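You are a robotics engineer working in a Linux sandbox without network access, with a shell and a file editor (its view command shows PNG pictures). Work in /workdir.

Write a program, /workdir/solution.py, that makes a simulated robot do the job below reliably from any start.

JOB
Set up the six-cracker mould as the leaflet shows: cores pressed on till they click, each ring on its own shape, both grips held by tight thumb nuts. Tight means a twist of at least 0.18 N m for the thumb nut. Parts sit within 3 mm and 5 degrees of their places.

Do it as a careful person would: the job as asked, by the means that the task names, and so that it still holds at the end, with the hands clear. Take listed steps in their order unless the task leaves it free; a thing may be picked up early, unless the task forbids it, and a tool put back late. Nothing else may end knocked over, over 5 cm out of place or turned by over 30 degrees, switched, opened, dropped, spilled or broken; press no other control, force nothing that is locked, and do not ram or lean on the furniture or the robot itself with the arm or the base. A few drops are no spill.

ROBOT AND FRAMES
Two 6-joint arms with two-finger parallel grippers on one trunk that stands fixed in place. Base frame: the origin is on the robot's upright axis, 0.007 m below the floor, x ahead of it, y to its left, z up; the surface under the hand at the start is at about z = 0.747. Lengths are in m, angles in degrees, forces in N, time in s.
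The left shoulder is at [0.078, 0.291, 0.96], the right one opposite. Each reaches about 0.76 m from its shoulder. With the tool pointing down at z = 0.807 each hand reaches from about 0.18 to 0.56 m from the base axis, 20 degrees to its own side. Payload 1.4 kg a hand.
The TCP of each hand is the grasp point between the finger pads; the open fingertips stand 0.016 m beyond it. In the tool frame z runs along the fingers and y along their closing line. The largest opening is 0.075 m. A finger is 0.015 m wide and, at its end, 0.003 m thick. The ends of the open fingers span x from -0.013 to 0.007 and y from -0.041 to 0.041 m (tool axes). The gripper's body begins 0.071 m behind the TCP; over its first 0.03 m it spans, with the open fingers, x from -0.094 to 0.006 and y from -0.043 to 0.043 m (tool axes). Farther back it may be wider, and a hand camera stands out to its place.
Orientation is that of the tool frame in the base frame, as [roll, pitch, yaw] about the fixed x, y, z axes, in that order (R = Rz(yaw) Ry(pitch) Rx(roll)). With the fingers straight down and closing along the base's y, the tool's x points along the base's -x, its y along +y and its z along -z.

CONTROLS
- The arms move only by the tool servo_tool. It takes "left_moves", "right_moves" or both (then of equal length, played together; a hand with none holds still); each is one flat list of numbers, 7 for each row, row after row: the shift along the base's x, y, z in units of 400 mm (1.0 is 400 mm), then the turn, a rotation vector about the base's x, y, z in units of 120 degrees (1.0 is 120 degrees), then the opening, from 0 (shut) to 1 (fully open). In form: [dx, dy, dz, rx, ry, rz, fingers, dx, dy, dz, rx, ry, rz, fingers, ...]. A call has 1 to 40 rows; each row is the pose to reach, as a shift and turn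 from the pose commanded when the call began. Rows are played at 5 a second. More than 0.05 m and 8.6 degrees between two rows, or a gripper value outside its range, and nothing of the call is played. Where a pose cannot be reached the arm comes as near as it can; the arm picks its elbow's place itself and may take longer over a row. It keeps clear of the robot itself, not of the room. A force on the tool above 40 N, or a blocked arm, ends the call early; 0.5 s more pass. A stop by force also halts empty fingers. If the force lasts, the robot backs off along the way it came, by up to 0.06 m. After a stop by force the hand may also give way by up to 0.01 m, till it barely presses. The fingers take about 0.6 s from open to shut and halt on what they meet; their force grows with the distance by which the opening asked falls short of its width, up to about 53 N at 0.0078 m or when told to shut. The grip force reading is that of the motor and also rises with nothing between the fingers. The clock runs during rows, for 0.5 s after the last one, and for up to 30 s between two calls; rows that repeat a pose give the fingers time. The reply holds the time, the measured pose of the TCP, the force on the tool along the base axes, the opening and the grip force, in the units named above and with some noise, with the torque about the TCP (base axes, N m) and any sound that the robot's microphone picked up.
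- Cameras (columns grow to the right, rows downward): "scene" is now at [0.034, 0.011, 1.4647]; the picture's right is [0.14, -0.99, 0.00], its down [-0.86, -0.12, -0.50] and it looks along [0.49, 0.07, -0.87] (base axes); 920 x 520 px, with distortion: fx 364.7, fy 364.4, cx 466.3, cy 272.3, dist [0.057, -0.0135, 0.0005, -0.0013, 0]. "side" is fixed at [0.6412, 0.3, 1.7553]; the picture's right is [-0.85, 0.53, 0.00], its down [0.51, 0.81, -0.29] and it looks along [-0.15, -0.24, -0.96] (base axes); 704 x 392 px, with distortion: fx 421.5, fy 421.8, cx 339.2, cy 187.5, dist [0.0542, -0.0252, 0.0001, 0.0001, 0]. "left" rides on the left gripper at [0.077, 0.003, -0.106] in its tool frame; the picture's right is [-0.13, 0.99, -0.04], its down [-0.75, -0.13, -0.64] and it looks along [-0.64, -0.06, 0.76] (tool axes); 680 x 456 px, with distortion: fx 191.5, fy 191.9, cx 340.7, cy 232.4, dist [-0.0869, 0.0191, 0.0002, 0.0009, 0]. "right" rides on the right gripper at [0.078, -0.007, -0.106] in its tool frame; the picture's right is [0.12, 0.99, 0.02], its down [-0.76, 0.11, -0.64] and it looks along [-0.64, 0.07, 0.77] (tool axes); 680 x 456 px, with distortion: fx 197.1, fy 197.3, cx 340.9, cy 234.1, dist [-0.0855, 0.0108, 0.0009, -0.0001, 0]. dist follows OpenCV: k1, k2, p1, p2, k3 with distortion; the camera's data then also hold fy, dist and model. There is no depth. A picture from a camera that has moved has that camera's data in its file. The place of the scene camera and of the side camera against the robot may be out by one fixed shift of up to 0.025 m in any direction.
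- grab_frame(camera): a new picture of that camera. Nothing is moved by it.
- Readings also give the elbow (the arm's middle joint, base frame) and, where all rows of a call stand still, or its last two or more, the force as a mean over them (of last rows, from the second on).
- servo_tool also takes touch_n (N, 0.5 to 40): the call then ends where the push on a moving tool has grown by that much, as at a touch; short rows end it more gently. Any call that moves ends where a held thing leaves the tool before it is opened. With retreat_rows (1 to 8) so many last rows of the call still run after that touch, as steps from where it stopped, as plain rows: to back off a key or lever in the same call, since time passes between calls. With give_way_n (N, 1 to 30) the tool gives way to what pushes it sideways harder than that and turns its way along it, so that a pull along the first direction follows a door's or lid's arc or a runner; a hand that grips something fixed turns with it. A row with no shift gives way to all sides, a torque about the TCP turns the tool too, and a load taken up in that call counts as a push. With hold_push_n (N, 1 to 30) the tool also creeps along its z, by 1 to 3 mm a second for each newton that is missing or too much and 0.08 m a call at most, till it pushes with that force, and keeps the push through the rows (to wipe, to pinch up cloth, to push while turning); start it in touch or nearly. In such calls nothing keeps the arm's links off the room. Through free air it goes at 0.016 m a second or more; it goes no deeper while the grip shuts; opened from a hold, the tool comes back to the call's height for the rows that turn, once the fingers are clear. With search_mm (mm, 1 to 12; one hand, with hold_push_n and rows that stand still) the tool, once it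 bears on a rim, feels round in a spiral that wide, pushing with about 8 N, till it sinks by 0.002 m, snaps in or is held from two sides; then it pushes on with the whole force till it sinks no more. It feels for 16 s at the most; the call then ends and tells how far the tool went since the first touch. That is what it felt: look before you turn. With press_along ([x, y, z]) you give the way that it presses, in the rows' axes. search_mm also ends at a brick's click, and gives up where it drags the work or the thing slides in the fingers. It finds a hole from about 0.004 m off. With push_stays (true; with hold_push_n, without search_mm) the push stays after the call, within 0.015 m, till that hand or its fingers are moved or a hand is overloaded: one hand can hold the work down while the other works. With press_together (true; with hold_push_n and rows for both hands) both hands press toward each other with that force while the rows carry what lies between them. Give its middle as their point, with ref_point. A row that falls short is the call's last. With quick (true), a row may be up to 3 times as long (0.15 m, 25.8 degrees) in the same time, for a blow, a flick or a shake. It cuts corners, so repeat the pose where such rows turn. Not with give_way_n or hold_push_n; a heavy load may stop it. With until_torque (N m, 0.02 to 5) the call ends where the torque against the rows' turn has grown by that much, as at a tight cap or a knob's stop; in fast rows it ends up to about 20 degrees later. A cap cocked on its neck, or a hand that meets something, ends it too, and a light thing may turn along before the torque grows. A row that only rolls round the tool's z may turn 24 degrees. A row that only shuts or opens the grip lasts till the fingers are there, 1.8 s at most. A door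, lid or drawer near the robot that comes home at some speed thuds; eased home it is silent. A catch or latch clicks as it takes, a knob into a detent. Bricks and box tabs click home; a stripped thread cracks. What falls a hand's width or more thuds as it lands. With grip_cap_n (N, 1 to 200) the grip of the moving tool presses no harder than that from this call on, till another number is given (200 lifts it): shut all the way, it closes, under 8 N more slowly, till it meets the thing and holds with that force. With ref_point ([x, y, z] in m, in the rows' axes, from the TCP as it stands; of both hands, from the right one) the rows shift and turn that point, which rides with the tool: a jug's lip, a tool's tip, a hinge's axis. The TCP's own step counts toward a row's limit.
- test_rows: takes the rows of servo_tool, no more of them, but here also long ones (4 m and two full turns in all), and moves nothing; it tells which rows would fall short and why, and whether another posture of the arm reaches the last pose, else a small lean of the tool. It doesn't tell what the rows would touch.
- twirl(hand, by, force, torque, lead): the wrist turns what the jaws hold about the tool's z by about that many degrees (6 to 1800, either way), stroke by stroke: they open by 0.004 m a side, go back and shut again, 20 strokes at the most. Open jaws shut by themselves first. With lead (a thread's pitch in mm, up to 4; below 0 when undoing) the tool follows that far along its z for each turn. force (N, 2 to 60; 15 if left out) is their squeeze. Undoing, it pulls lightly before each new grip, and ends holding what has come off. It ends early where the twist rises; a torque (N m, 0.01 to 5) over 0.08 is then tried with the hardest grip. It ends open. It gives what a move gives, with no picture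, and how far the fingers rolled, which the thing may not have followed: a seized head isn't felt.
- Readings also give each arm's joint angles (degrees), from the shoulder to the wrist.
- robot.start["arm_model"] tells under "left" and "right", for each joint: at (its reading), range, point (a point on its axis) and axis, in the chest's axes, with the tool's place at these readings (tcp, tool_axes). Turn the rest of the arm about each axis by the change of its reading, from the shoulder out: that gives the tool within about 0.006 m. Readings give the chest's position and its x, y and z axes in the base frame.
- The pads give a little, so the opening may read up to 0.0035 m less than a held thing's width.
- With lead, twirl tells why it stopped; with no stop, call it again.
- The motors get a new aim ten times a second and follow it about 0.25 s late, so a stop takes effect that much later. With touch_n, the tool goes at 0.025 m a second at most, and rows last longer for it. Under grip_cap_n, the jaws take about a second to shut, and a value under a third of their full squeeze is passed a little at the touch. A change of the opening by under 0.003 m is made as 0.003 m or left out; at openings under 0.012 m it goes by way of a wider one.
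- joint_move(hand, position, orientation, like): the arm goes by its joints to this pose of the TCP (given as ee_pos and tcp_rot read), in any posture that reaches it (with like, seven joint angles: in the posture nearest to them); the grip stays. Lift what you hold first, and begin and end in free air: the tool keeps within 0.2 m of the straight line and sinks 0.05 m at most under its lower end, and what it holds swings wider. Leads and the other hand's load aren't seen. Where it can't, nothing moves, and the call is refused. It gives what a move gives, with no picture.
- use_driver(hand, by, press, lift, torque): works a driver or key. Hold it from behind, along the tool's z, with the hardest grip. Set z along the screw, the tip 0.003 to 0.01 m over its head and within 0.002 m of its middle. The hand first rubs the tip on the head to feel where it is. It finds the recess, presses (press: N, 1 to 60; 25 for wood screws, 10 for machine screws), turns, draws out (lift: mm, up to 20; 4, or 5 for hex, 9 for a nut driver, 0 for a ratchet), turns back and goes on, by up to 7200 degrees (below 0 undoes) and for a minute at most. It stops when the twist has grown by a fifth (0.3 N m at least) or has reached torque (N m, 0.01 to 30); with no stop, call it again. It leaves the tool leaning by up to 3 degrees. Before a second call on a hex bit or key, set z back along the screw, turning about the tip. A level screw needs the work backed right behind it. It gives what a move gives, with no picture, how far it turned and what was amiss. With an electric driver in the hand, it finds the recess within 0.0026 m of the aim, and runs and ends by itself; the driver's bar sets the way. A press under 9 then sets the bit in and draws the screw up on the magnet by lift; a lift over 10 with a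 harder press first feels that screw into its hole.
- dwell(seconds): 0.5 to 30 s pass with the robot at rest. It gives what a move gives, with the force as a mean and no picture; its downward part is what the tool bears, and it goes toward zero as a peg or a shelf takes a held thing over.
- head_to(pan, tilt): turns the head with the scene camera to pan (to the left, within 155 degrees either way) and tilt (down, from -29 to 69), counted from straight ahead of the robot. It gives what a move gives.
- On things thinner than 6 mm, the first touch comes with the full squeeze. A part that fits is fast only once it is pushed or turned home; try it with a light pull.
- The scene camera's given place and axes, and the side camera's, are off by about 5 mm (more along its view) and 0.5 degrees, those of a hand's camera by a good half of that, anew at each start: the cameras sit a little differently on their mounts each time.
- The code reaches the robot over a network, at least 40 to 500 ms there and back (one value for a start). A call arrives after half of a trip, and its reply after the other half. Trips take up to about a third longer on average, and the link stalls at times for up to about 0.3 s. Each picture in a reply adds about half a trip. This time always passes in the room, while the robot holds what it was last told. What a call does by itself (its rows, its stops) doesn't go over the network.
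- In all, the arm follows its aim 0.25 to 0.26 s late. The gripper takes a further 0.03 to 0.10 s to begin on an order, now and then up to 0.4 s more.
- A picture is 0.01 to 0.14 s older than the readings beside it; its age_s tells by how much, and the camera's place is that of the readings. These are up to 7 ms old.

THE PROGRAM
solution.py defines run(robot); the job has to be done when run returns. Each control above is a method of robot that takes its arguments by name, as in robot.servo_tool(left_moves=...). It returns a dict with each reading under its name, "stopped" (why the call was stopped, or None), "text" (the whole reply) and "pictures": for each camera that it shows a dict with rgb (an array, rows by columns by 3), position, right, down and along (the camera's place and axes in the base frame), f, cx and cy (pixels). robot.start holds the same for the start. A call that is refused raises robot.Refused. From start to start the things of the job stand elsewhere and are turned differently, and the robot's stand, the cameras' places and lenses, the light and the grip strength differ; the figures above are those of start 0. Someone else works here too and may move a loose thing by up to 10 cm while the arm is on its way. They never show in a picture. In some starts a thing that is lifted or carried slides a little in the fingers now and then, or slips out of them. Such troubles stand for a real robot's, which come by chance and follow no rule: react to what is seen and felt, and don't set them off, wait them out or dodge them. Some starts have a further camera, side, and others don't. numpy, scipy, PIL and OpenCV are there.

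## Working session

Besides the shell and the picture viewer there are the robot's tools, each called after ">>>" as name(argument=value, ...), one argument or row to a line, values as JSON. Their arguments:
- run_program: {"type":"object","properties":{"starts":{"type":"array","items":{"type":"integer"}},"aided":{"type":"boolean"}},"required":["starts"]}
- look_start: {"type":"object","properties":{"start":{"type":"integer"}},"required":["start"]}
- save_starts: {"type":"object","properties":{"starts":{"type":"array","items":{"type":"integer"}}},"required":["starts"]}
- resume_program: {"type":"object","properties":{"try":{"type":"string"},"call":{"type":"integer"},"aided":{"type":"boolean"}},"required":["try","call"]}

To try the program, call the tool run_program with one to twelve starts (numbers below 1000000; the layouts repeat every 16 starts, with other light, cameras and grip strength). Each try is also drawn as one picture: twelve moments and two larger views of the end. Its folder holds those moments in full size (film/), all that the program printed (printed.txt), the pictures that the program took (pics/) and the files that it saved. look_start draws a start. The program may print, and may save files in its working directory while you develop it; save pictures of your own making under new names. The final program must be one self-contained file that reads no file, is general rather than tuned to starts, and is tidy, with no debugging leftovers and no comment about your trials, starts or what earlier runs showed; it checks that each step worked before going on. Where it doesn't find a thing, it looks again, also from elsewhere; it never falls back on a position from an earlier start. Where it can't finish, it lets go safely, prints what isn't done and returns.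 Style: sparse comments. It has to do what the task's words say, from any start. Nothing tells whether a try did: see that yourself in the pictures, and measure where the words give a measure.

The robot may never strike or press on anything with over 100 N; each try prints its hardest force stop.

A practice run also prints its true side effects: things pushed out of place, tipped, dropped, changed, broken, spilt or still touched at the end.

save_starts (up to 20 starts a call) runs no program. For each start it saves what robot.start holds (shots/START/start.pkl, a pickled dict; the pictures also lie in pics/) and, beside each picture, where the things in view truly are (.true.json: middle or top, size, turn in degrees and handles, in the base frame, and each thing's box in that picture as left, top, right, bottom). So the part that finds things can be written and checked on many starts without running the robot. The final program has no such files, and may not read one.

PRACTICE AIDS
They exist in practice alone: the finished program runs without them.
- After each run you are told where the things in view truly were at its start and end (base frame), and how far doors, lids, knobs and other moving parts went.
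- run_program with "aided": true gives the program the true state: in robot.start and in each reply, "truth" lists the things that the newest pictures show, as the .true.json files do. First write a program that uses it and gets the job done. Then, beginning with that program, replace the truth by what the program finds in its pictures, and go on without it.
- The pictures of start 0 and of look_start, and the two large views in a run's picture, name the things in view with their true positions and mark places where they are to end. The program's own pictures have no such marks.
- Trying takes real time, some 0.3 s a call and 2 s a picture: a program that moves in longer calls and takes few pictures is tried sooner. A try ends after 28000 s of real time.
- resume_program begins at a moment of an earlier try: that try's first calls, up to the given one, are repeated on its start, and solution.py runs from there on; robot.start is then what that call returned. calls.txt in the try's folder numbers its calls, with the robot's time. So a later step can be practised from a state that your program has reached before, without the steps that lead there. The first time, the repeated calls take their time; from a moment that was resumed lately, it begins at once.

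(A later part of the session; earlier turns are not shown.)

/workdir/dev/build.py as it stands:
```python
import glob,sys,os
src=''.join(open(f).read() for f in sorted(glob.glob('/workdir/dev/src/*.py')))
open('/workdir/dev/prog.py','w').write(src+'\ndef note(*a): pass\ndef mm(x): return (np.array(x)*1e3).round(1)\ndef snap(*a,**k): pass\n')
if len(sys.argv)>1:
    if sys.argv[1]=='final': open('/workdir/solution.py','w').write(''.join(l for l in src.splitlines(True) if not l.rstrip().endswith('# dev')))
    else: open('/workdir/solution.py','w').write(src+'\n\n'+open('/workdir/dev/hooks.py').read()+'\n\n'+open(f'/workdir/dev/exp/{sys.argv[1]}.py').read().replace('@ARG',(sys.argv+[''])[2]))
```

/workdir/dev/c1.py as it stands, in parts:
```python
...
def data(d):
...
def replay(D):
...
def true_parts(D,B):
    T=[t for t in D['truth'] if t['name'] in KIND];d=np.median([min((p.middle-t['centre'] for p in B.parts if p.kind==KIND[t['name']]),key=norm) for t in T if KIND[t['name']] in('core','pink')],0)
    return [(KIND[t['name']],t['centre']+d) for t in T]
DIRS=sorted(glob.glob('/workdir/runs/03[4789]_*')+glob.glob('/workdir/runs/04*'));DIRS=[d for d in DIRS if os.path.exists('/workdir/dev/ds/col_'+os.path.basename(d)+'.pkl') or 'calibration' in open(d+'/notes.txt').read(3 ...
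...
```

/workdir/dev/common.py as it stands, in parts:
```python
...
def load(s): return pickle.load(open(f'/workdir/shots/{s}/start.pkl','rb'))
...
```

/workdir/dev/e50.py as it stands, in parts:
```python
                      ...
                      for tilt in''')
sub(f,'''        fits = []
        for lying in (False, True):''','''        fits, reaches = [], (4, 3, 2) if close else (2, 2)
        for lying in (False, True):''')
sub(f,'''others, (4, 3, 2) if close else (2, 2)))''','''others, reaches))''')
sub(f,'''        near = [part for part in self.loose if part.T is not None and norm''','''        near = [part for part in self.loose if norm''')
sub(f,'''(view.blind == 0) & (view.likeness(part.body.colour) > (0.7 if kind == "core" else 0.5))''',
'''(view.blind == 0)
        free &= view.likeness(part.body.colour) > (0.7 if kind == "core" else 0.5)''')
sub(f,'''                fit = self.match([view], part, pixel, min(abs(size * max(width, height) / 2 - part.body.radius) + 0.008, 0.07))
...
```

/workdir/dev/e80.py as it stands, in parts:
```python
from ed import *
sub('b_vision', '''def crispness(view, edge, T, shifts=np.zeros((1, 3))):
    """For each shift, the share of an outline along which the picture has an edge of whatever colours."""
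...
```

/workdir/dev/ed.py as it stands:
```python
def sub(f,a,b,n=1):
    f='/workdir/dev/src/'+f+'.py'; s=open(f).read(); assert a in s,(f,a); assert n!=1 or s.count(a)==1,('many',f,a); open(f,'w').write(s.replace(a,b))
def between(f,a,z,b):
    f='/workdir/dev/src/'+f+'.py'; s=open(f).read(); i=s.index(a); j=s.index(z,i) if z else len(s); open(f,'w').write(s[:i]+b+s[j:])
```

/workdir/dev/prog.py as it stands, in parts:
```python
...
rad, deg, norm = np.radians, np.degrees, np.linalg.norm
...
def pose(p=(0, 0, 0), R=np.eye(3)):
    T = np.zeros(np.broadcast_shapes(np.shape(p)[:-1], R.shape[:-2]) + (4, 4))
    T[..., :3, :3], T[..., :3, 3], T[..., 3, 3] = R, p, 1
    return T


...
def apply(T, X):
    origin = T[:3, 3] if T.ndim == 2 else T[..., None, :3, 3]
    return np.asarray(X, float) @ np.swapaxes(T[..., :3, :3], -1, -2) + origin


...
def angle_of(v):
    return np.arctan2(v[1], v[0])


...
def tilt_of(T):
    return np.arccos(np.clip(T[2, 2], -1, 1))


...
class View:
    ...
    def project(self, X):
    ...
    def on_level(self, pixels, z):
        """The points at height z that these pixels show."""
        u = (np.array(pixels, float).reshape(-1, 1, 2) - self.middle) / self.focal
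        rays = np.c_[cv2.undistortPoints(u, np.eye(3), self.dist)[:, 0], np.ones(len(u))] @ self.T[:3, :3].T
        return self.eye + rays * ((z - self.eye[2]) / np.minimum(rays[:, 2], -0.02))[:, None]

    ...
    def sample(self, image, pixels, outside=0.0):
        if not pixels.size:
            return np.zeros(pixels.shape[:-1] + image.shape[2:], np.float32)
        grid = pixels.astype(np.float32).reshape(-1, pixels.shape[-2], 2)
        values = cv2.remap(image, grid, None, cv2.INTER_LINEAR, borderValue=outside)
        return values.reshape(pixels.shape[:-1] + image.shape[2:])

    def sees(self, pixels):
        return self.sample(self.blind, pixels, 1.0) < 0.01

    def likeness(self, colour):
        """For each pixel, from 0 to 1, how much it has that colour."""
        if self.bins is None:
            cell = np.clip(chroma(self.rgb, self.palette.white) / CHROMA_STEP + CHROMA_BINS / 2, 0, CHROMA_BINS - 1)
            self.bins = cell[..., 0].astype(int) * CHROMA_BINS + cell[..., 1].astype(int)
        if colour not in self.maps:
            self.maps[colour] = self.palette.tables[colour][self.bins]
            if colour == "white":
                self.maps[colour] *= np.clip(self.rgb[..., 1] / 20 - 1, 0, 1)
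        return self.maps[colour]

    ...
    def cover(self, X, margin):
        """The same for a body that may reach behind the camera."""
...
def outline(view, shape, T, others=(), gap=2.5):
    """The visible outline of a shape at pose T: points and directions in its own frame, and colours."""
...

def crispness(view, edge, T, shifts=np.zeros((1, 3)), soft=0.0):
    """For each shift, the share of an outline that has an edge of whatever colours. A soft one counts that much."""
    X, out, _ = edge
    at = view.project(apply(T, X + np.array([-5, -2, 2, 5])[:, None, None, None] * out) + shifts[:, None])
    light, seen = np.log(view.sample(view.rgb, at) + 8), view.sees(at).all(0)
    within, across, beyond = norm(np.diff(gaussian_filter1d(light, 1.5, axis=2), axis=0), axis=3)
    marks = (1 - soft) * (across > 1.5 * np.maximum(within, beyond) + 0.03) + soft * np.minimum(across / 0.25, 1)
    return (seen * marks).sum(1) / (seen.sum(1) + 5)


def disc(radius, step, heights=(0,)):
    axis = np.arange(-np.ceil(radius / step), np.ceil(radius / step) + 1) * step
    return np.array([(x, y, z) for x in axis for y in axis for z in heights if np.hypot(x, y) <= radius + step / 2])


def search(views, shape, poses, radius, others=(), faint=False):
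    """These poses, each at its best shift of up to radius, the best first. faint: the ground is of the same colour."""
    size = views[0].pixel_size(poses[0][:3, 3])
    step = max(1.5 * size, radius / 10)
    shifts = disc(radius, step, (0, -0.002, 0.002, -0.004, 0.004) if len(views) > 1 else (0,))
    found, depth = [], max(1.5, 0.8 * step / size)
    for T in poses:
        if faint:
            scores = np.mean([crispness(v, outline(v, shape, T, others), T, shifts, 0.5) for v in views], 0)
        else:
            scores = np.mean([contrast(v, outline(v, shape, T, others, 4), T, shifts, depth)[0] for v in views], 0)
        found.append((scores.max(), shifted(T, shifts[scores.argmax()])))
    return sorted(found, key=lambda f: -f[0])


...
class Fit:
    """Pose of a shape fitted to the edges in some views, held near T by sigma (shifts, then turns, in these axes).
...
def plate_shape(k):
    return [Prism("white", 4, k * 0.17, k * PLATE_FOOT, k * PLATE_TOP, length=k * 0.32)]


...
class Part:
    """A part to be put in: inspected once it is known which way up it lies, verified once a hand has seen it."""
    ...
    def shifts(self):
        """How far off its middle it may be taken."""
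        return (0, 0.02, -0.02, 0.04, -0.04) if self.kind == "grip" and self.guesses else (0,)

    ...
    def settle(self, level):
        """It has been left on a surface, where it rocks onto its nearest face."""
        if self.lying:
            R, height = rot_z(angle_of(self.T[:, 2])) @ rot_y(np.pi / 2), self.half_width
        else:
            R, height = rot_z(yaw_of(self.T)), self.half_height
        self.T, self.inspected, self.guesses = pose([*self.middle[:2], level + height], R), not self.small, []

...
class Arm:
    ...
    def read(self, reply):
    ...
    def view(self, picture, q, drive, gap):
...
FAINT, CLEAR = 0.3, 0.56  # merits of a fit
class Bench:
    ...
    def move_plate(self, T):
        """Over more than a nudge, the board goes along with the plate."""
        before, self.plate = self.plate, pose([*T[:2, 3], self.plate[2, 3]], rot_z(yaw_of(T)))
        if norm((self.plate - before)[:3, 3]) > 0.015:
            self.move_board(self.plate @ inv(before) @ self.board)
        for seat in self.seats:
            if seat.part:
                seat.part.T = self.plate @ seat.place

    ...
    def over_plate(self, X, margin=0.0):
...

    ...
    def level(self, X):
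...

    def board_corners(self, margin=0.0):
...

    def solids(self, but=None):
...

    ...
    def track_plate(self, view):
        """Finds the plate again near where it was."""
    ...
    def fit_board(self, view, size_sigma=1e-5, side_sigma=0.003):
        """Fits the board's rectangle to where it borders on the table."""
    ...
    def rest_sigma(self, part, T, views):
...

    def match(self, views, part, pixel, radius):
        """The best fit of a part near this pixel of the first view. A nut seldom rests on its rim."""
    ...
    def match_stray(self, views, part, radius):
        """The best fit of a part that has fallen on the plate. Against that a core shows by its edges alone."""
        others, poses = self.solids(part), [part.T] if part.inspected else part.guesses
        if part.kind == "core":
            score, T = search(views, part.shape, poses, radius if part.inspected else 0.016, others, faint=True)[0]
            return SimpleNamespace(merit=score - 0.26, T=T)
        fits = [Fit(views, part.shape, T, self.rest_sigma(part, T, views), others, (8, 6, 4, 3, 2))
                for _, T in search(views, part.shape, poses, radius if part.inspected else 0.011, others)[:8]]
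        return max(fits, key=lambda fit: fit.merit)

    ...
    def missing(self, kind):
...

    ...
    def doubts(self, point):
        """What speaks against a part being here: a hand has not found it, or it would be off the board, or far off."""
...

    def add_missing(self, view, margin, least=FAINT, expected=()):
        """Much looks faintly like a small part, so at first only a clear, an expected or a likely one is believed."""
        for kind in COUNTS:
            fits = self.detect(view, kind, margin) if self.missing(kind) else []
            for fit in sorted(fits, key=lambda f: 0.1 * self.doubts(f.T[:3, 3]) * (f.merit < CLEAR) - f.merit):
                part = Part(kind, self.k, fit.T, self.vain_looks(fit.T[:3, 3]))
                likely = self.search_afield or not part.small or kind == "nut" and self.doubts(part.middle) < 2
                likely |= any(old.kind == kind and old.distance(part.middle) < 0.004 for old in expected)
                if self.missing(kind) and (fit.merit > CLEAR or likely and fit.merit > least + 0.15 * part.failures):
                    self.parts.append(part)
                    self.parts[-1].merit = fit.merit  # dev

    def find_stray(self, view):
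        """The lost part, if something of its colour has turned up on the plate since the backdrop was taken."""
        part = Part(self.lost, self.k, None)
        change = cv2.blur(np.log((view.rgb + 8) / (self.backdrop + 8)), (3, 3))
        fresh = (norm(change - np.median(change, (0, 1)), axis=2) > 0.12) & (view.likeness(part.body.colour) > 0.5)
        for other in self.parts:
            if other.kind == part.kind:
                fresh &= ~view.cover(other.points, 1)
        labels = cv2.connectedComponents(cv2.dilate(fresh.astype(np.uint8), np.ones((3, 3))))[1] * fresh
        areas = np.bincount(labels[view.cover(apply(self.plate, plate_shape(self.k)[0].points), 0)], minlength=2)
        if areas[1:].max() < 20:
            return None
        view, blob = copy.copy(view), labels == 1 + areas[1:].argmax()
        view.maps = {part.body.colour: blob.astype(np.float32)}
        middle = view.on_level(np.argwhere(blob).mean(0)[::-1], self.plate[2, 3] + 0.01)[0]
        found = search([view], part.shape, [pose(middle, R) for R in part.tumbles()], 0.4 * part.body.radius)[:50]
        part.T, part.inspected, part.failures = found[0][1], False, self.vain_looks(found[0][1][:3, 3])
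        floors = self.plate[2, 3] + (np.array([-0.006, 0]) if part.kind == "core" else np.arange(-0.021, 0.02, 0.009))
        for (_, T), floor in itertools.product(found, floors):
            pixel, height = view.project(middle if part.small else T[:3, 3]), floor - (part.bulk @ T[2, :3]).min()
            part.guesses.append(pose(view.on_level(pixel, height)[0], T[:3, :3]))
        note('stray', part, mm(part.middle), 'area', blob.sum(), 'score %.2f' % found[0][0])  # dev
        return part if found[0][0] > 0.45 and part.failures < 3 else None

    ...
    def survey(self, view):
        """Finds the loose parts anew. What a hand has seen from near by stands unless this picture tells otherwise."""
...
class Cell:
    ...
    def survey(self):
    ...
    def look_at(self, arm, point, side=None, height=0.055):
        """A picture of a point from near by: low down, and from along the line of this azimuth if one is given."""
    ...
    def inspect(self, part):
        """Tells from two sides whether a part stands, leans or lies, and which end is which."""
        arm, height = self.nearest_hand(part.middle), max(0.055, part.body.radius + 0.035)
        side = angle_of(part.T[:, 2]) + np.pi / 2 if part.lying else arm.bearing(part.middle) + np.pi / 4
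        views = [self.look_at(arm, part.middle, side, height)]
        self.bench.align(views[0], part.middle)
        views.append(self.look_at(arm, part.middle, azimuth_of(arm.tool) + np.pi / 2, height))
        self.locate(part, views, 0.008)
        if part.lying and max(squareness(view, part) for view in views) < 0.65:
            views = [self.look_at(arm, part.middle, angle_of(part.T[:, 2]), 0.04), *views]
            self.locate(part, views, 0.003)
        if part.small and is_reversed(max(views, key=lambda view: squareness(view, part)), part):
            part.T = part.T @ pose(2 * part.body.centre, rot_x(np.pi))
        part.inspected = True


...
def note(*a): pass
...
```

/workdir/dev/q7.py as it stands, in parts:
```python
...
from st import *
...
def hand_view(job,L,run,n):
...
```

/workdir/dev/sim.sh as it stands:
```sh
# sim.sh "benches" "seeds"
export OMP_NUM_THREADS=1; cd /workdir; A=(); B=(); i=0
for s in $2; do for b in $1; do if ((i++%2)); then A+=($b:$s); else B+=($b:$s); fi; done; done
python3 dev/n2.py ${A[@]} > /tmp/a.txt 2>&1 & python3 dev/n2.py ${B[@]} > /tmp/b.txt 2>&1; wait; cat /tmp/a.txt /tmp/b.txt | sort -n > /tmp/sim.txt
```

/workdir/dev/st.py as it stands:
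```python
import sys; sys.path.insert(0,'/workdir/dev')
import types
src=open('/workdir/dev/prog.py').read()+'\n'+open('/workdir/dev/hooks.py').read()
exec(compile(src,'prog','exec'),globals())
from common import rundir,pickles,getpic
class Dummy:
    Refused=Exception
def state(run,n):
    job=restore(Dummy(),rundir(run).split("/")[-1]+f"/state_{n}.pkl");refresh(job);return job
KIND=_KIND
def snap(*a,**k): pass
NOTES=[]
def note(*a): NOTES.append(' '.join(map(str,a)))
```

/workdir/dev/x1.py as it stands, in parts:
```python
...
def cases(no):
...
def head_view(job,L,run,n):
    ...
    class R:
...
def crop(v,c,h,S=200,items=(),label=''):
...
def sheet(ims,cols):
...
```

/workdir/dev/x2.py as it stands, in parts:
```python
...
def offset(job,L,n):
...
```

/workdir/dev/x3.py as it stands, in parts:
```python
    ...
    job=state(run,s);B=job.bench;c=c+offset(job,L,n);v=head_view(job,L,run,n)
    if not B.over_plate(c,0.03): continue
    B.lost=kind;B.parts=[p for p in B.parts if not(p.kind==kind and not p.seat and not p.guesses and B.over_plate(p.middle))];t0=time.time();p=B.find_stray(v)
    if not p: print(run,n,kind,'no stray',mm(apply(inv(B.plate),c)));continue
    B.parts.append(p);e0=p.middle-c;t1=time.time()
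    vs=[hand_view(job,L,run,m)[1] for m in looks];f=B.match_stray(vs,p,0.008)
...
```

```bash
cd /workdir && cat dev/cb.sh; cat > dev/e82.py <<'EOF'
from ed import *
sub('b_vision', '''                self.maps[colour] *= np.clip(self.rgb[..., 1] / 20 - 1, 0, 1)
''', '''                lit, burnt_out = np.clip([self.rgb[..., 1] / 20 - 1, (self.rgb.min(-1) - 225) / 15], 0, 1)
                self.maps[colour] = np.maximum(self.maps[colour] * lit, burnt_out)
''')
sub('f_bench', '''                if self.missing(kind) and (fit.merit > CLEAR or likely and fit.merit > least + 0.15 * part.failures):
''', '''                clear = fit.merit > CLEAR + 0.1 * (self.doubts(part.middle) > 1)
                if self.missing(kind) and (clear or likely and fit.merit > least + 0.15 * part.failures):
''')
sub('f_bench', '''        """The lost part, if something of its colour has turned up on the plate since the backdrop was taken."""
''', '''        """The lost part, if something of its colour has turned up since the backdrop where it may lie anyhow."""
''')
sub('f_bench', '''        areas = np.bincount(labels[view.cover(apply(self.plate, plate_shape(self.k)[0].points), 0)], minlength=2)
''', '''        ground = apply(self.plate, plate_shape(self.k)[0].points) if part.small else self.board_corners(0.02)
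        areas = np.bincount(labels[view.cover(ground, 0)], minlength=2)
''')
sub('f_bench', '''        if norm((self.plate - before)[:3, 3]) > 0.015:
''', '''        if norm((self.plate - before)[:3, 3]) > 0.015:
            self.lost = None
''')
sub('h_cell', '''        views = [self.look_at(arm, part.middle, side, height)]
''', '''        views = [self.look_at(arm, part.middle, angle_of(part.T[:, 0]) if part.kind == "grip" else side, height)]
''')
sub('h_cell', '''        if part.lying and max(squareness''', '''        if part.small and part.lying and max(squareness''')
sub('h_cell', '''        part.inspected = True''', '''        if part.guesses and tilt_of(part.T) < rad(6) and not self.bench.over_plate(part.points).any():
            part.guesses, self.bench.lost = [], None
        part.inspected = True''')
EOF
python3 dev/e82.py; python3 dev/build.py; sed -i 's/if not B.over_plate(c,0.03): continue/if kind in SMALL and not B.over_plate(c,0.03): continue/' dev/x3.py;  python3 dev/x3.py 55 194:739 194:1692 194:1738 202:663 197:885 197:963 203:603 207:714 2>&1 | sed 's/np.float64//; s/  */ /g; s/\. / /g; s/\.\]/]/g; s/\.0\b//g'; head -30 dev/rp.py | cut -c1-200; cat dev/rc.py | cut -c1-200
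```

```text
#!/bin/bash
cd /workdir; python3 dev/build.py >/dev/null; (python3 dev/c1.py bench 0 > /tmp/a0 2>&1 & python3 dev/c1.py bench 1 > /tmp/a1 2>&1; wait); cat /tmp/a0 /tmp/a1 | sort > /tmp/cb.txt
python3 - <<'E'
import numpy as np,re
L=open('/tmp/cb.txt').read().strip().split('\n')
print('; '.join(l.split('|')[0] for l in L if 'missed  extra  ' not in l))
A=np.array([[float(x) for x in re.findall(r'-?\d\.\d\d|nan',l)] for l in L if '|' in l]);np.set_printoptions(precision=2,suppress=True)
print('mean',np.nanmean(A,0));print('p10 ',np.nanpercentile(A,10,axis=0))
E
numpy/_core/fromnumeric.py:3860: RuntimeWarning: Mean of empty slice.
 return _methods._mean(a, axis=axis, dtype=dtype,
numpy/_core/_methods.py:144: RuntimeWarning: invalid value encountered in scalar divide
 ret = ret.dtype.type(ret / rcount)
55_194 739 grip head [-12 -7 16] hand [ 2 -1 1] tilt 90/90 merit 0.85 single ([1, 1], (0.9)) cost 1.9 ('left', 30, [-0, -12, -0]) t 1 5
55_194 1692 grip head [13 6 24] hand [ 3 -0 1] tilt 1/0 merit 0.91 single ([0, 0], (0.9)) cost 0.2 ('left', 20, [-0, -0, 3]) t 1 6
55_194 1738 grip head [-8 -7 16] hand [ 2 -0 4] tilt 90/90 merit 0.92 single ([0, 0], (0.95)) cost inf False t 1 4
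55_197 885 grip head [-11 -5 16] hand [-0 2 1] tilt 27/153 merit 0.83 single ([-1, -0], (0.98)) cost 3 ('left', 0, [0, 0, 3]) t 2 6
55_197 963 grip head [-25 -7 24] hand [-1 3 3] tilt 2/0 merit 0.75 single ([0, 0], (0.9)) cost 0.2 ('left', 20, [40, -0, 3]) t 2 7
55_202 663 grip head [-57 9 15] hand [-54 12 37] tilt 97/90 merit 0.28 single ([-4, 0], (0.13)) cost 5 ('right', 45, [25, 4, -2]) t 2 5
55_203 603 grip head [-11 -10 23] hand [-0 1 1] tilt 0/0 merit 0.87 single ([-0, 0], (0.98)) cost 0.1 ('left', 20, [-0, -0, 3]) t 1 6
55_207 714 pink head [nan nan nan] hand [nan nan nan] tilt 1/4 merit 0.88 single ([1, -0], (0.97)) cost inf False t 0 3
Traceback (most recent call last):
 File "/workdir/dev/x3.py", line 18, in <module>
 r=p.body.radius;ims+=[crop(w,c,int((r*1.1+0.02)/w.pixel_size(c)),160,[(p.shape,f.T)],f'{run[3:]}:{n}') for w in vs]
 ~~~^^^^^^^^^^^^^^^^^^^^^^^^^^^^^^
ValueError: cannot convert float NaN to integer
# rp.py PROGRAM RUNDIR OUT : plays a logged try's replies to a final-build program and saves its calls
import sys,pickle,runpy,cv2,numpy as np,time
prog,d,out=sys.argv[1:4]
L=[];f=open(d+'/log.pkl','rb')
while True:
    try:L.append(pickle.load(f))
    except EOFError:break
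class End(BaseException):pass
class Refused(Exception):pass
def pic(n):
    p=pickle.load(open(f'{d}/kept/{n}.pkl','rb'));p['rgb']=cv2.imdecode(p['rgb'],1);return p
import glob
class R:
    Refused=Refused
    def __init__(s):
        s.i=1;s.calls=[];s.start=dict(L[0][3]);s.start['pictures']={};s.dev=[]
    def __getattr__(s,name):
        def call(**k):
            while s.i<len(L) and L[s.i][1]=='dwell' and L[s.i][0] in saves: s.i+=1
            if s.i>=len(L) or L[s.i][1]!=name: raise End(f'{s.i} {name}')
            n,_,k0,r=L[s.i];s.i+=1;s.calls.append((n,name,k))
            if 'refused' in r: raise Refused(r['refused'])
            r=dict(r)
            if name=='grab_frame':
                if k!=k0: raise End(f'{n} camera')
                r['pictures']={k['camera']:pic(n)}
            return r
        return call
saves={int(l.split()[1]) for l in open(d+'/notes.txt') if l.startswith('STATE')}
G=runpy.run_path(prog);robot=R()
import pickle,sys,numpy as np
A,B=(pickle.load(open(f,'rb')) for f in sys.argv[1:3]);w=0
for a,b in zip(A,B):
    assert a[1]==b[1] and a[2].keys()==b[2].keys(),a[0]
    for k in a[2]:
        if isinstance(a[2][k],str): assert a[2][k]==b[2][k]
        else:
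            if np.shape(a[2][k])!=np.shape(b[2][k]): print('shape',a[0]);sys.exit()
            w=max(w,abs(np.array(a[2][k],float)-b[2][k]).max())
print('calls',len(A),len(B),'largest difference',w)
```

```bash
cd /workdir && cat > dev/e83.py <<'EOF'
from ed import *
sub('h_cell', '''            part.guesses, self.bench.lost = [], None
''', '''            part.settle(self.bench.level(part.middle))
            self.bench.lost = None
''')
between('f_bench', '''        floors = self.plate[2, 3] + (''', '''        note('stray\'''', '''        floors = (-0.021, -0.006, 0) if part.kind == "core" else np.arange(-0.021, 0.02, 0.009)
        for (_, T), floor in itertools.product(found, floors):
            height = self.plate[2, 3] + floor - (part.bulk @ T[2, :3]).min()
            place = view.on_level(view.project(middle if part.small else T[:3, 3]), height)[0]
            if floor > -0.015 or not self.over_plate(place, -0.005):
                part.guesses.append(pose(place, T[:3, :3]))
''')
sub('f_bench', '''        found = [part for part in self.loose if part is not stray]
        for old, new in sorted(itertools.product(before, found), key=lambda p: norm(p[0].middle - p[1].middle)):
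            if old in before and new in found and old.kind == new.kind and norm(old.middle - new.middle) < 0.013:
''', '''        found = self.loose
        pairs = [(old, new) for old in before for new in found if old.kind == new.kind and new is not stray]
        for old, new in sorted(pairs, key=lambda pair: norm(pair[0].middle - pair[1].middle)):
            if old in before and new in found and norm(old.middle - new.middle) < 0.013:
''')
s=open('/workdir/dev/x3.py').read()
a=s.index("B.parts=[p for p in B.parts if not(");b=s.index("\n",a)
s=s[:a]+"t0=time.time();B.track_plate(v);B.fit_board(v);B.survey(v);p=next((p for p in B.parts if p.guesses),None)"+s[b:]
s=s.replace("B.parts.append(p);e0","e0")
open('/workdir/dev/x3.py','w').write(s)
EOF
python3 dev/e83.py; python3 dev/build.py; python3 dev/x3.py 55 194:1738 202:663 core 2>&1 | sed 's/np.float64//; s/  */ /g; s/\. / /g; s/\.\]/]/g; s/\.0\b//g; s/head [^]]*\]//; s/ (.[lr].*//'; bash dev/cb.sh
```

```text
55_194 221 core  hand [ 0 -1 1] tilt 72/90 merit 0.50 single ([1, 0], (0.55)) cost 1.3
55_194 398 core  hand [-1 -1 2] tilt 90/90 merit 0.31 single ([-1, -1], (0.39)) cost 4
55_194 468 core  hand [-0 2 1] tilt 90/90 merit 0.47 single ([0, -1], (0.61)) cost 4
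55_194 1738 grip  hand [ 2 -0 2] tilt 91/90 merit 0.92 single ([0, 1], (0.95)) cost 1.9
55_197 290 core  hand [ 1 1 -1] tilt 90/90 merit 0.42 single ([1, 1], (0.49)) cost 3.9
55_197 485 core  hand [ 2 -0 5] tilt 89/0 merit 0.40 single ([1, -1], (0.43)) cost 5.1
55_197 554 core  hand [ 2 -6 -15] tilt 90/90 merit 0.43 single ([-4, 1], (0.35)) cost inf False t 1 8
55_198 209 core  hand [-5 1 3] tilt 0/0 merit 0.44 single ([1, -5], (0.41)) cost 0.2
55_198 336 core  hand [-11 13 -3] tilt 90/90 merit 0.37 single ([-1, 0], (0.41)) cost inf False t 1 6
55_198 423 core  hand [-19 2 10] tilt 72/90 merit 0.37 single ([0, 0], (0.41)) cost 4.8
55_202 663 grip  hand [-2 -1 3] tilt 90/90 merit 0.80 single ([0, 1], (0.94)) cost 2.1
55_205 248 core  hand [-2 1 2] tilt 72/90 merit 0.42 single ([0, 0], (0.44)) cost 1.2
55_205 294 core  hand [-1 2 4] tilt 0/0 merit 0.47 single ([-2, -3], (0.49)) cost 0.6
55_205 346 core  hand [-4 1 6] tilt 72/90 merit 0.38 single ([-1, 0], (0.43)) cost 1.3
55_205 472 core  hand [-0 2 -2] tilt 90/46 merit 0.46 single ([1, 1], (0.57)) cost 5.4
55_205 544 core  hand [ 1 6 -4] tilt 72/0 merit 0.41 single ([0, -1], (0.43)) cost 1.8
55_205 693 core  hand [-1 0 2] tilt 72/112 merit 0.46 single ([-2, 5], (0.45)) cost 0.6
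55_206 226 core  hand [-2 -2 1] tilt 0/0 merit 0.42 single ([0, 0], (0.57)) cost 0.2
55_206 272 core  hand [ 0 -1 1] tilt 90/90 merit 0.41 single ([1, 1], (0.41)) cost 3.7
55_206 372 core  hand [-1 -1 1] tilt 0/0 merit 0.51 single ([0, 0], (0.48)) cost 0.2
55_206 539 core  hand [-4 2 3] tilt 90/90 merit 0.38 single ([0, 0], (0.39)) cost 4
55_206 607 core  hand [-1 -0 -0] tilt 90/90 merit 0.46 single ([-1, 0], (0.46)) cost 4.8
55_206 682 core  hand [-3 7 5] tilt 90/90 merit 0.37 single ([5, -5], (0.32)) cost 3.9
~~~~^^^^^^^^^^^^^^^^;                                                                                                                                                                                                      ~~~~^^^^^^^^^^^^^^^^;     DIRS=sorted(glob.glob('/workdir/runs/03[4789]_*')+glob.glob('/workdir/runs/04*'));DIRS=[d for d in DIRS if os.path.exists('/workdir/dev/ds/col_'+os.path.basename(d)+'.pkl') or 'calibration' in open(d+'/notes.txt').read(3000)];     DIRS=sorted(glob.glob('/workdir/runs/03[4789]_*')+glob.glob('/workdir/runs/04*'));DIRS=[d for d in DIRS if os.path.exists('/workdir/dev/ds/col_'+os.path.basename(d)+'.pkl') or 'calibration' in open(d+'/notes.txt').read(3000)];   File "/workdir/dev/c1.py", line 26, in <module>;   File "/workdir/dev/c1.py", line 26, in <module>; FileNotFoundError: [Errno 2] No such file or directory: '/workdir/runs/044_start144/notes.txt'; FileNotFoundError: [Errno 2] No such file or directory: '/workdir/runs/044_start144/notes.txt'; Traceback (most recent call last):; Traceback (most recent call last):
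mean nan
p10  nan<stdin>:5: RuntimeWarning: Mean of empty slice
numpy/lib/_nanfunctions_impl.py:1616: RuntimeWarning: Mean of empty slice
  return np.nanmean(a, axis, out=out, keepdims=keepdims)
```

```bash
cd /workdir && sed -i "s/or 'calibration' in open(d+'\/notes.txt').read(3000)\]/or os.path.exists(d+'\/notes.txt') and 'calibration' in open(d+'\/notes.txt').read(3000)]/; s/glob.glob('\/workdir\/runs\/04\*'))/glob.glob('\/workdir\/runs\/04*')+glob.glob('\/workdir\/runs\/055*'))/" dev/c1.py; cat > dev/x4.py <<'EOF'
from x2 import *
def feats(view,edge,T,shifts):
    X,out,_=edge;at=view.project(apply(T,X+np.array([-5,-2,2,5])[:,None,None,None]*out)+shifts[:,None])
    light,seen=np.log(view.sample(view.rgb,at)+8),view.sees(at).all(0);n=seen.sum(1)+5
    sm=gaussian_filter1d(light,1.5,axis=2);w,a,b=norm(np.diff(sm,axis=0),axis=3)
    al=norm(np.gradient(light[1],axis=1),axis=2) if len(X)>1 else 0*a
    inner=view.sample(view.likeness('white'),at[0])
    return np.array([(seen*m).sum(1)/n for m in (a>1.5*np.maximum(w,b)+0.03,np.minimum(a/0.25,1),np.minimum(a/0.12,1),inner,np.minimum(al/0.2,1),np.minimum(w/0.3,1))],np.float32)
D=[]
for k,(run,L,s,n,kind,c,tilt,looks) in enumerate([x for no in ('54','55') for x in cases(no) if x[4]=='core']):
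    if k%2!=int(sys.argv[1]) or (run,n) in (('54_204',358),('54_204',414)): continue
    job=state(run,s);B=job.bench;c=c+offset(job,L,n);v=head_view(job,L,run,n)
    if not B.over_plate(c): continue
    B.lost=kind;p=B.find_stray(v)
    if not p: continue
    vs=[hand_view(job,L,run,m)[1] for m in looks];poses=[T for T in p.guesses if T[2,3]>B.plate[2,3]];sh=disc(0.016,0.0016,(0,-0.002,0.002,-0.004,0.004));o=B.solids()
    F=np.mean([[feats(w,outline(w,p.shape,T,o),T,sh) for T in poses] for w in vs],0).transpose(0,2,1)
    P=np.array([T[:3,3] for T in poses])[:,None]+sh;err=norm(P-c,axis=2);tl=np.array([deg(tilt_of(T)) for T in poses])[:,None]+0*err
    D.append((run,n,F,(err<0.0065)&(abs(tl-min(tilt,180-tilt))<25),abs(sh[:,2])+0*err,tl,sh[:,:2]))
import pickle;pickle.dump(D,open(f'/tmp/faint{sys.argv[1]}.pkl','wb'))
EOF
(python3 dev/x4.py 0 & python3 dev/x4.py 1; wait); cat > dev/x8.py <<'EOF'
import pickle,numpy as np,itertools
D=sum((pickle.load(open(f'/tmp/faint{i}.pkl','rb')) for i in (0,1)),[]);R=[]
for c,e1,e2,inn,al,w,z,t in itertools.product((.3,.5,.7),(0,1),(0,),(0,.3,.6),(0,.3),(0,),(0,10),(0,.03)):
    W=np.array([c,(1-c)*e1,(1-c)*(1-e1),inn,-al,-w],np.float32);m=[]
    for run,n,F,ok,dz,tl,sh in D:
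        S=F@W-z*dz-t*(abs(tl-72)<3);m.append(S[ok].max(initial=0)-S[~ok].max())
    R.append((sum(x>0 for x in m),np.mean(np.clip(m,-.05,.05)),W.round(2).tolist(),z,t))
print(len(D));[print(r[0],'%.3f'%r[1],np.round(r[2],1),*r[3:]) for r in sorted(R,key=lambda r:-r[1])[:8]+[r for r in R if r[2][:2]==[.5,.5] and r[3:]==(0,0)]]
EOF
python3 dev/x8.py
```

```text
23
21 0.034 [ 0.3  0.7  0.   0.6 -0.3  0. ] 10 0.03
19 0.034 [ 0.5  0.5  0.   0.6 -0.3  0. ] 10 0.03
21 0.033 [ 0.3  0.7  0.   0.3 -0.3  0. ] 10 0.03
18 0.033 [ 0.5  0.5  0.   0.6 -0.3  0. ] 10 0
21 0.033 [0.5 0.5 0.  0.6 0.  0. ] 10 0.03
21 0.033 [0.3 0.7 0.  0.6 0.  0. ] 10 0.03
19 0.033 [ 0.5  0.5  0.   0.3 -0.3  0. ] 10 0.03
21 0.032 [ 0.5  0.   0.5  0.6 -0.3  0. ] 10 0.03
16 0.017 [0.5 0.5 0.  0.  0.  0. ] 0 0
17 0.025 [ 0.5  0.5  0.   0.  -0.3  0. ] 0 0
18 0.026 [0.5 0.5 0.  0.3 0.  0. ] 0 0
18 0.030 [ 0.5  0.5  0.   0.3 -0.3  0. ] 0 0
18 0.029 [0.5 0.5 0.  0.6 0.  0. ] 0 0
18 0.030 [ 0.5  0.5  0.   0.6 -0.3  0. ] 0 0
```

```bash
cd /workdir && cat > dev/e84.py <<'EOF'
from ed import *
sub('b_vision', '''shifts=np.zeros((1, 3)), soft=0.0):
    """For each shift, the share of an outline that has an edge of whatever colours. A soft one counts that much."""
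''', '''shifts=np.zeros((1, 3)), faint=False):
    """For each shift, the share of an outline along which the picture has an edge of whatever colours.

    faint: it is that of a white thing on grey, so soft edges count too, and colour inside it counts against it."""
''')
sub('b_vision', '''    marks = (1 - soft) * (across > 1.5 * np.maximum(within, beyond) + 0.03) + soft * np.minimum(across / 0.25, 1)
''', '''    marks = across > 1.5 * np.maximum(within, beyond) + 0.03
    if faint:
        marks = (marks + np.minimum(across / 0.25, 1) + view.sample(view.likeness("white"), at[0]) - 1) / 2
''')
sub('b_vision', '''T, shifts, 0.5) for v in views], 0)
''', '''T, shifts, faint) for v in views], 0)
            scores -= 10 * abs(shifts[:, 2])
''')
sub('b_vision', " the best first. faint: the ground is of the same colour.", " the best first.")
sub('f_bench', '''            score, T = search(views, part.shape, poses, radius if part.inspected else 0.016, others, faint=True)[0]
            return SimpleNamespace(merit=score - 0.26, T=T)
        fits = [Fit(views, part.shape, T, self.rest_sigma(part, T, views), others, (8, 6, 4, 3, 2))
                for _, T in search(views, part.shape, poses, radius if part.inspected else 0.011, others)[:8]]
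''', '''            fits = []
            for score, T in search(views, part.shape, poses, radius if part.inspected else 0.016, others, faint=True):
                aslant, buried = 0.1 < abs(T[2, 2]) < 0.9, self.over_plate(T[:3, 3]) and (T - self.plate)[2, 3] < -0.006
                fits.append(SimpleNamespace(merit=score - 0.23 - 0.03 * aslant - buried, T=T))
        else:
            fits = [Fit(views, part.shape, T, self.rest_sigma(part, T, views), others, (8, 6, 4, 3, 2))
                    for _, T in search(views, part.shape, poses, radius if part.inspected else 0.011, others)[:8]]
''')
EOF
python3 dev/e84.py; python3 dev/build.py; (python3 dev/x3.py 55 core 2>&1 | sed 's/np.float64//; s/  */ /g; s/\. / /g; s/\.\]/]/g; s/\.0\b//g; s/core head [^]]*\] hand//; s/ (.[lr].*//; s/55_//; s/merit//; s/single//' > /tmp/x3.txt; cat /tmp/x3.txt)
```

```text
194 221  [1 1 1] tilt 90/90  0.50  ([0, -1], (0.53)) cost 1.5
194 398  [-1 -1 2] tilt 90/90  0.34  ([-1, -1], (0.42)) cost 4
194 468  [-0 2 1] tilt 90/90  0.50  ([0, -1], (0.64)) cost 4
197 290  [ 1 1 -1] tilt 90/90  0.43  ([1, 1], (0.52)) cost 3.9
197 485  [ 2 -0 5] tilt 89/0  0.40  ([1, -1], (0.45)) cost 5.1
197 554  [ 1 -2 2] tilt 90/90  0.43  ([-1, 0], (0.48)) cost 1.6
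198 209  [-3 1 1] tilt 0/0  0.45  ([0, 1], (0.43)) cost 0.2
198 336  [0 2 1] tilt 90/90  0.40  ([2, -6], (0.39)) cost 4.2
198 423  [-19 2 10] tilt 72/90  0.33  ([5, -5], (0.41)) cost 4.8
205 248  [-3 2 2] tilt 89/90  0.40  ([0, 0], (0.47)) cost 1.4
205 294  [-1 2 4] tilt 0/0  0.46  ([-2, -3], (0.52)) cost 0.6
205 346  [-3 2 2] tilt 90/90  0.39  ([0, -1], (0.46)) cost 1.9
205 472  [-0 2 -2] tilt 90/46  0.43  ([1, 1], (0.6)) cost 5.4
205 544  [-0 -0 2] tilt 0/0  0.42  ([0, 0], (0.38)) cost 0.5
205 693  [-1 0 2] tilt 72/112  0.45  ([-2, 5], (0.45)) cost 0.6
206 226  [-2 -2 1] tilt 0/0  0.42  ([0, 0], (0.54)) cost 0.2
206 272  [ 0 -1 1] tilt 90/90  0.43  ([1, 1], (0.42)) cost 3.7
206 372  [-1 -1 1] tilt 0/0  0.53  ([0, 0], (0.51)) cost 0.2
206 539  [-3 2 1] tilt 89/90  0.40  ([0, 2], (0.41)) cost 4.3
206 607  [-1 -0 -0] tilt 90/90  0.46  ([-1, 0], (0.49)) cost 4.8
206 682  [-2 3 1] tilt 90/90  0.36  ([0, 1], (0.41)) cost 3.9
```

```bash
cd /workdir && timeout 570 bash dev/cb.sh 2>&1 | cut -c1-900; wc -l /tmp/cb.txt
```

```text
~~~^^^^^^^^^^^^^^^^^^^^^^^^^^^^^^^^^^^^^^^^^^^^^^^^^^^^^^^^^^^^^^^^^;                                                                 ~~~^^^^^^^^^^^^^^^^^^^^^^^^^^^^^^^^^^^^^^^^^^^^^^^^^^^^^^^^^^^^^^^^^;     D=data(d);job,B,view,V=replay(D);TP=true_parts(D,B);o=D['run'];f=lambda x:'%.2f,%.2f'%tuple(x);     D=data(d);job,B,view,V=replay(D);TP=true_parts(D,B);o=D['run'];f=lambda x:'%.2f,%.2f'%tuple(x);     run=f"{int(d.split('/')[-1][:3])}_{d.split('start')[-1]}";n=min(int(f.split('_')[-1][:-4]) for f in glob.glob(d+'/state_*.pkl'));job=state(run,n);     run=f"{int(d.split('/')[-1][:3])}_{d.split('start')[-1]}";n=min(int(f.split('_')[-1][:-4]) for f in glob.glob(d+'/state_*.pkl'));job=state(run,n);   File "/workdir/dev/c1.py", line 29, in <module>;   File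 "/workdir/dev/c1.py", line 29, in <module>;   File "/workdir/dev/c1.py", line 7, in data;   File "/workdir/dev/c1.py", line 7, in data; 
mean [0.94 0.81 0.9  0.73 0.62 0.81 0.74 0.66 0.78]
p10  [0.93 0.76 0.9  0.56 0.37 0.72 0.68 0.51 0.64]
40 /tmp/cb.txt
```

```bash
cd /workdir; sed -i "s/or os.path.exists(d+'\/notes.txt') and /or glob.glob(d+'\/state_*') and os.path.exists(d+'\/kept') and os.path.exists(d+'\/notes.txt') and /" dev/c1.py; timeout 570 bash dev/cb.sh 2>&1 | cut -c1-1200; wc -l /tmp/cb.txt; grep 207 /tmp/cb.txt; df -h /workdir | tail -1
```

```text
34_64 missed core extra  ; 34_66 missed green,nut extra nut ; 34_72 missed core extra  ; 34_78 missed core extra  ; 37_82 missed green,nut extra nut ; 37_92 missed core extra  ; 38_85 missed yellow,pink,green,yellow,pink,green,grip,grip,core,core,core,core,core,core,nut,nut extra grip,grip,green,green,pink,pink,yellow,yellow,nut,nut,core,core ; 38_89 missed yellow,pink,green,yellow,pink,green,grip,grip,core,core,core,core,core,core,nut,nut extra grip,grip,green,green,pink,yellow,yellow,nut,nut,core ; 40_110 missed yellow,pink,green,yellow,pink,green,grip,grip,core,core,core,core,core,core,nut,nut extra green,green,pink,pink,nut,nut,core ; 40_98 missed nut extra  ; 41_114 missed green,nut extra  ; 41_116 missed core,core extra  ; 41_120 missed core extra  ; 46_152 missed core extra  ; 47_150 missed core,core extra  ; 55_194 missed green,nut extra  
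mean [0.92 0.81 0.9  0.74 0.62 0.81 0.73 0.7  0.78]
p10  [0.93 0.76 0.9  0.54 0.36 0.71 0.67 0.52 0.65]
48 /tmp/cb.txt
55_207 missed  extra  | g 0.97 0.87 0.94 | n 0.95 0.79 0.89 | y 0.84 0.81 0.86
/dev/vda        252G   31G   51G  38% /
```

```bash
cd /workdir && cp /tmp/cb.txt /tmp/cb_new.txt && mv dev/src dev/src_cur && cp -r dev/src_v16 dev/src && (timeout 570 bash dev/cb.sh >/dev/null 2>&1; rm -r dev/src; mv dev/src_cur dev/src; python3 dev/build.py); diff <(cut -d'|' -f1 /tmp/cb.txt) <(cut -d'|' -f1 /tmp/cb_new.txt) | grep '^[<>]' | cut -c1-120; grep -c match_stray dev/src/f_bench.py
```

```text
< 37_88 missed core,core extra  
> 37_88 missed  extra  
< 41_120 missed core,core extra  
> 41_120 missed core extra  
< 55_207 missed core extra  
> 55_207 missed  extra  
1
```

```bash
cd /workdir && sed -n '14,40p' dev/c1.py | cut -c1-330
```

```text
    R=type('R',(),dict(start=dict(D['start'],pictures={'left':D['scene'],'right':D['scene']}),grab_frame=lambda s,camera:{'pictures':{'scene':D['scene']}}))();job=Job(R);job.park=lambda a:None
    for a,(e,m,q) in zip(job.arms,D['arms']): a.errors,a.mount,a.q=e,m,q
    view=job.overview();view.T=D['head']@view.T;B=Bench(D['plate'],D['k'])
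    for _ in range(2): B.learn_colours([view]);B.find_board(view);B.parts=[];B.survey(view)
    V={}
    for a in job.arms:
        vs=[a.view(p,inverse(a.side,camera_pose(p)@inv(a.mount)),0,.075) for c,p in D['tour'] if c==a.name]
        if vs: B.learn_colours(vs);V[a]=vs
    return job,B,view,V
def true_parts(D,B):
    T=[t for t in D['truth'] if t['name'] in KIND];d=np.median([min((p.middle-t['centre'] for p in B.parts if p.kind==KIND[t['name']]),key=norm) for t in T if KIND[t['name']] in('core','pink')],0)
    return [(KIND[t['name']],t['centre']+d) for t in T]
DIRS=sorted(glob.glob('/workdir/runs/03[4789]_*')+glob.glob('/workdir/runs/04*')+glob.glob('/workdir/runs/055*'));DIRS=[d for d in DIRS if os.path.exists('/workdir/dev/ds/col_'+os.path.basename(d)+'.pkl') or glob.glob(d+'/state_*') and os.path.exists(d+'/kept') and os.path.exists(d+'/notes.txt') and 'calibration' in open(d+'/not
if __name__=='__main__':
  for d in DIRS[int(sys.argv[2])::2]:
    D=data(d);job,B,view,V=replay(D);TP=true_parts(D,B);o=D['run'];f=lambda x:'%.2f,%.2f'%tuple(x)
    if sys.argv[1]=='stats':
        for vs in ([view],list(V.values())[0]):
            pal=vs[0].palette;o+=' | B'+f(pal.colours['board'].mean(0))+' Y'+f(pal.colours['yellow'][2])
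            for kind,r in(('grip',.012),('nut',.009)):
                X=np.vstack([c+disc(r,.002,[.004]) for k,c in TP if k==kind]);px=np.vstack([v.sample(v.rgb,v.project(X))[v.sees(v.project(X))] for v in vs])
                if len(px): ch=chroma(px,pal.white);o+=' '+kind[0]+f(np.median(ch,0))+('/%.2f'%np.percentile(ch[:,1],20))*(kind=='nut')
    else:
        o+=' missed '+','.join(k for k,c in TP if not any(p.kind==k and norm(p.middle-c)<.014 for p in B.parts))+' extra '+','.join(p.kind for p in B.parts if not any(p.kind==k and norm(p.middle-c)<.014 for k,c in TP))
        for kind in('grip','nut','yellow'):
            o+=' | '+kind[0]+' %.2f'%min([p.merit for p in B.parts if p.kind==kind] or [0])
            m=[getattr(B.match([v],p,v.project(p.middle),.012),'merit',0) for vs in V.values() for v in vs[::2] for p in B.parts if p.kind==kind and norm(p.middle-v.eye)<.36 and v.sees(v.project(p.points)).all()]
```

```bash
cd /workdir && cat > dev/x9.py <<'EOF'
from c1 import *
from x1 import crop,sheet
ims=[]
for d in DIRS:
    if d.split('/')[-1].replace('start','')[1:] not in '34_64 34_66 34_72 34_78 37_92 40_98 41_116 41_120 46_152 47_150'.split(): continue
    D=data(d);job,B,v,V=replay(D)
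    for k,c in true_parts(D,B):
        if any(p.kind==k and norm(p.middle-c)<.014 for p in B.parts): continue
        p=Part(k,B.k,None);f=B.match([v],p,v.project(c),0.008);w=copy.copy(v);w.rgb=np.dstack([v.likeness(p.body.colour)*255]*3);w.rgb[v.blind>0]=(150,0,0)
        ims.append(np.vstack([crop(v,c,22,100,label=D['run']),crop(w,c,22,100,label='%.2f'%(f.merit if f else 0))]))
sheet(ims,13)
EOF
python3 dev/x9.py && echo ok
```

```text
ok
```

View /workdir/dev/t.png

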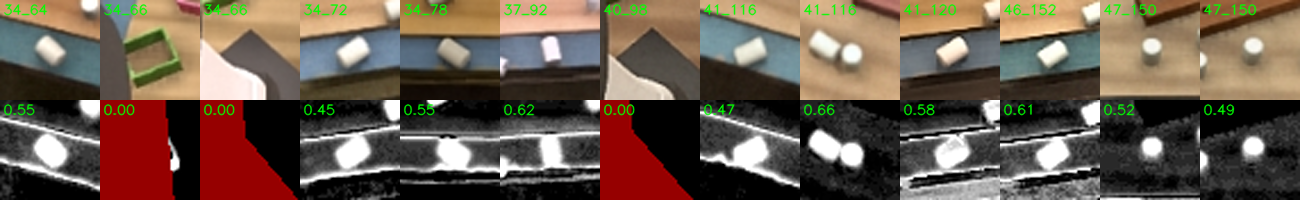

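```bash
cd /workdir && python3 dev/build.py && timeout 560 bash dev/sim.sh "164 165 134 167 168 137 106 171 173 174 143 112 177 178 179" "1 11" >/dev/null 2>&1; grep -c " ok " /tmp/sim.txt; grep -v " ok " /tmp/sim.txt | cut -c1-200 | head; python3 dev/build.py final; python3 dev/lint.py; diff -r dev/src_v15 dev/src | grep '^>' | grep -v "# dev" | wc -l; wc -l solution.py
```

```text
30
unused def run
unused name busy 2368
undefined {'trouble'}
2529 lines; longest 120 over 140: 0
149
2528 solution.py
```

```bash
cd /workdir && cp -r dev/src dev/src_v18; sed -n '/def match_stray/,/def align/p; /def find_stray/,/def dismiss/p; /def survey/,/def map_clutter/p' dev/src/f_bench.py | grep -v "# dev"
```

```text
    def match_stray(self, views, part, radius):
        """The best fit of a part that has fallen on the plate. Against that a core shows by its edges alone."""
        others, poses = self.solids(part), [part.T] if part.inspected else part.guesses
        if part.kind == "core":
            fits = []
            for score, T in search(views, part.shape, poses, radius if part.inspected else 0.016, others, faint=True):
                aslant, buried = 0.1 < abs(T[2, 2]) < 0.9, self.over_plate(T[:3, 3]) and (T - self.plate)[2, 3] < -0.006
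                fits.append(SimpleNamespace(merit=score - 0.23 - 0.03 * aslant - buried, T=T))
        else:
            fits = [Fit(views, part.shape, T, self.rest_sigma(part, T, views), others, (8, 6, 4, 3, 2))
                    for _, T in search(views, part.shape, poses, radius if part.inspected else 0.011, others)[:8]]
        return max(fits, key=lambda fit: fit.merit)

    def align(self, view, point):
    def find_stray(self, view):
        """The lost part, if something of its colour has turned up since the backdrop where it may lie anyhow."""
        part = Part(self.lost, self.k, None)
        change = cv2.blur(np.log((view.rgb + 8) / (self.backdrop + 8)), (3, 3))
        fresh = (norm(change - np.median(change, (0, 1)), axis=2) > 0.12) & (view.likeness(part.body.colour) > 0.5)
        for other in self.parts:
            if other.kind == part.kind:
                fresh &= ~view.cover(other.points, 1)
        labels = cv2.connectedComponents(cv2.dilate(fresh.astype(np.uint8), np.ones((3, 3))))[1] * fresh
        ground = apply(self.plate, plate_shape(self.k)[0].points) if part.small else self.board_corners(0.02)
        areas = np.bincount(labels[view.cover(ground, 0)], minlength=2)
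        if areas[1:].max() < 20:
            return None
        view, blob = copy.copy(view), labels == 1 + areas[1:].argmax()
        view.maps = {part.body.colour: blob.astype(np.float32)}
        middle = view.on_level(np.argwhere(blob).mean(0)[::-1], self.plate[2, 3] + 0.01)[0]
        found = search([view], part.shape, [pose(middle, R) for R in part.tumbles()], 0.4 * part.body.radius)[:50]
        part.T, part.inspected, part.failures = found[0][1], False, self.vain_looks(found[0][1][:3, 3])
        floors = (-0.021, -0.006, 0) if part.kind == "core" else np.arange(-0.021, 0.02, 0.009)
        for (_, T), floor in itertools.product(found, floors):
            height = self.plate[2, 3] + floor - (part.bulk @ T[2, :3]).min()
            place = view.on_level(view.project(middle if part.small else T[:3, 3]), height)[0]
            if floor > -0.015 or not self.over_plate(place, -0.005):
                part.guesses.append(pose(place, T[:3, :3]))
        return part if found[0][0] > 0.45 and part.failures < 3 else None

    def dismiss(self, part):
    def survey(self, view):
        """Finds the loose parts anew. What a hand has seen from near by stands unless this picture tells otherwise."""
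        before = [part for part in self.loose if view.sees(view.project(part.points)).mean() > 0.5]
        self.parts = [part for part in self.parts if part not in before]
        stray = self.lost and self.missing(self.lost) and self.find_stray(view)
        if stray:
            stray.failures += sum(old.failures for old in before if old.guesses)
            before = [old for old in before if not old.guesses]
            self.parts.append(stray)
        else:
            self.lost, self.backdrop = None, view.rgb
        self.add_missing(view, 0.05, expected=before)
        if self.search_afield:
            self.add_missing(view, 0.16, 0.45)
        found = self.loose
        pairs = [(old, new) for old in before for new in found if old.kind == new.kind and new is not stray]
        for old, new in sorted(pairs, key=lambda pair: norm(pair[0].middle - pair[1].middle)):
            if old in before and new in found and norm(old.middle - new.middle) < 0.013:
                before.remove(old)
                found.remove(new)
                self.parts[self.parts.index(new)] = old
                old.inspected &= not old.lying
                if not old.verified or not old.inspected:
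                    old.T = new.T
        before.sort(key=lambda p: -min([1] + [norm(p.middle - new.middle) for new in found if new.kind == p.kind]))
        for old in before:
            old.disturb()
            if self.missing(old.kind):
                self.parts.append(old)

    def map_clutter(self, view):
```

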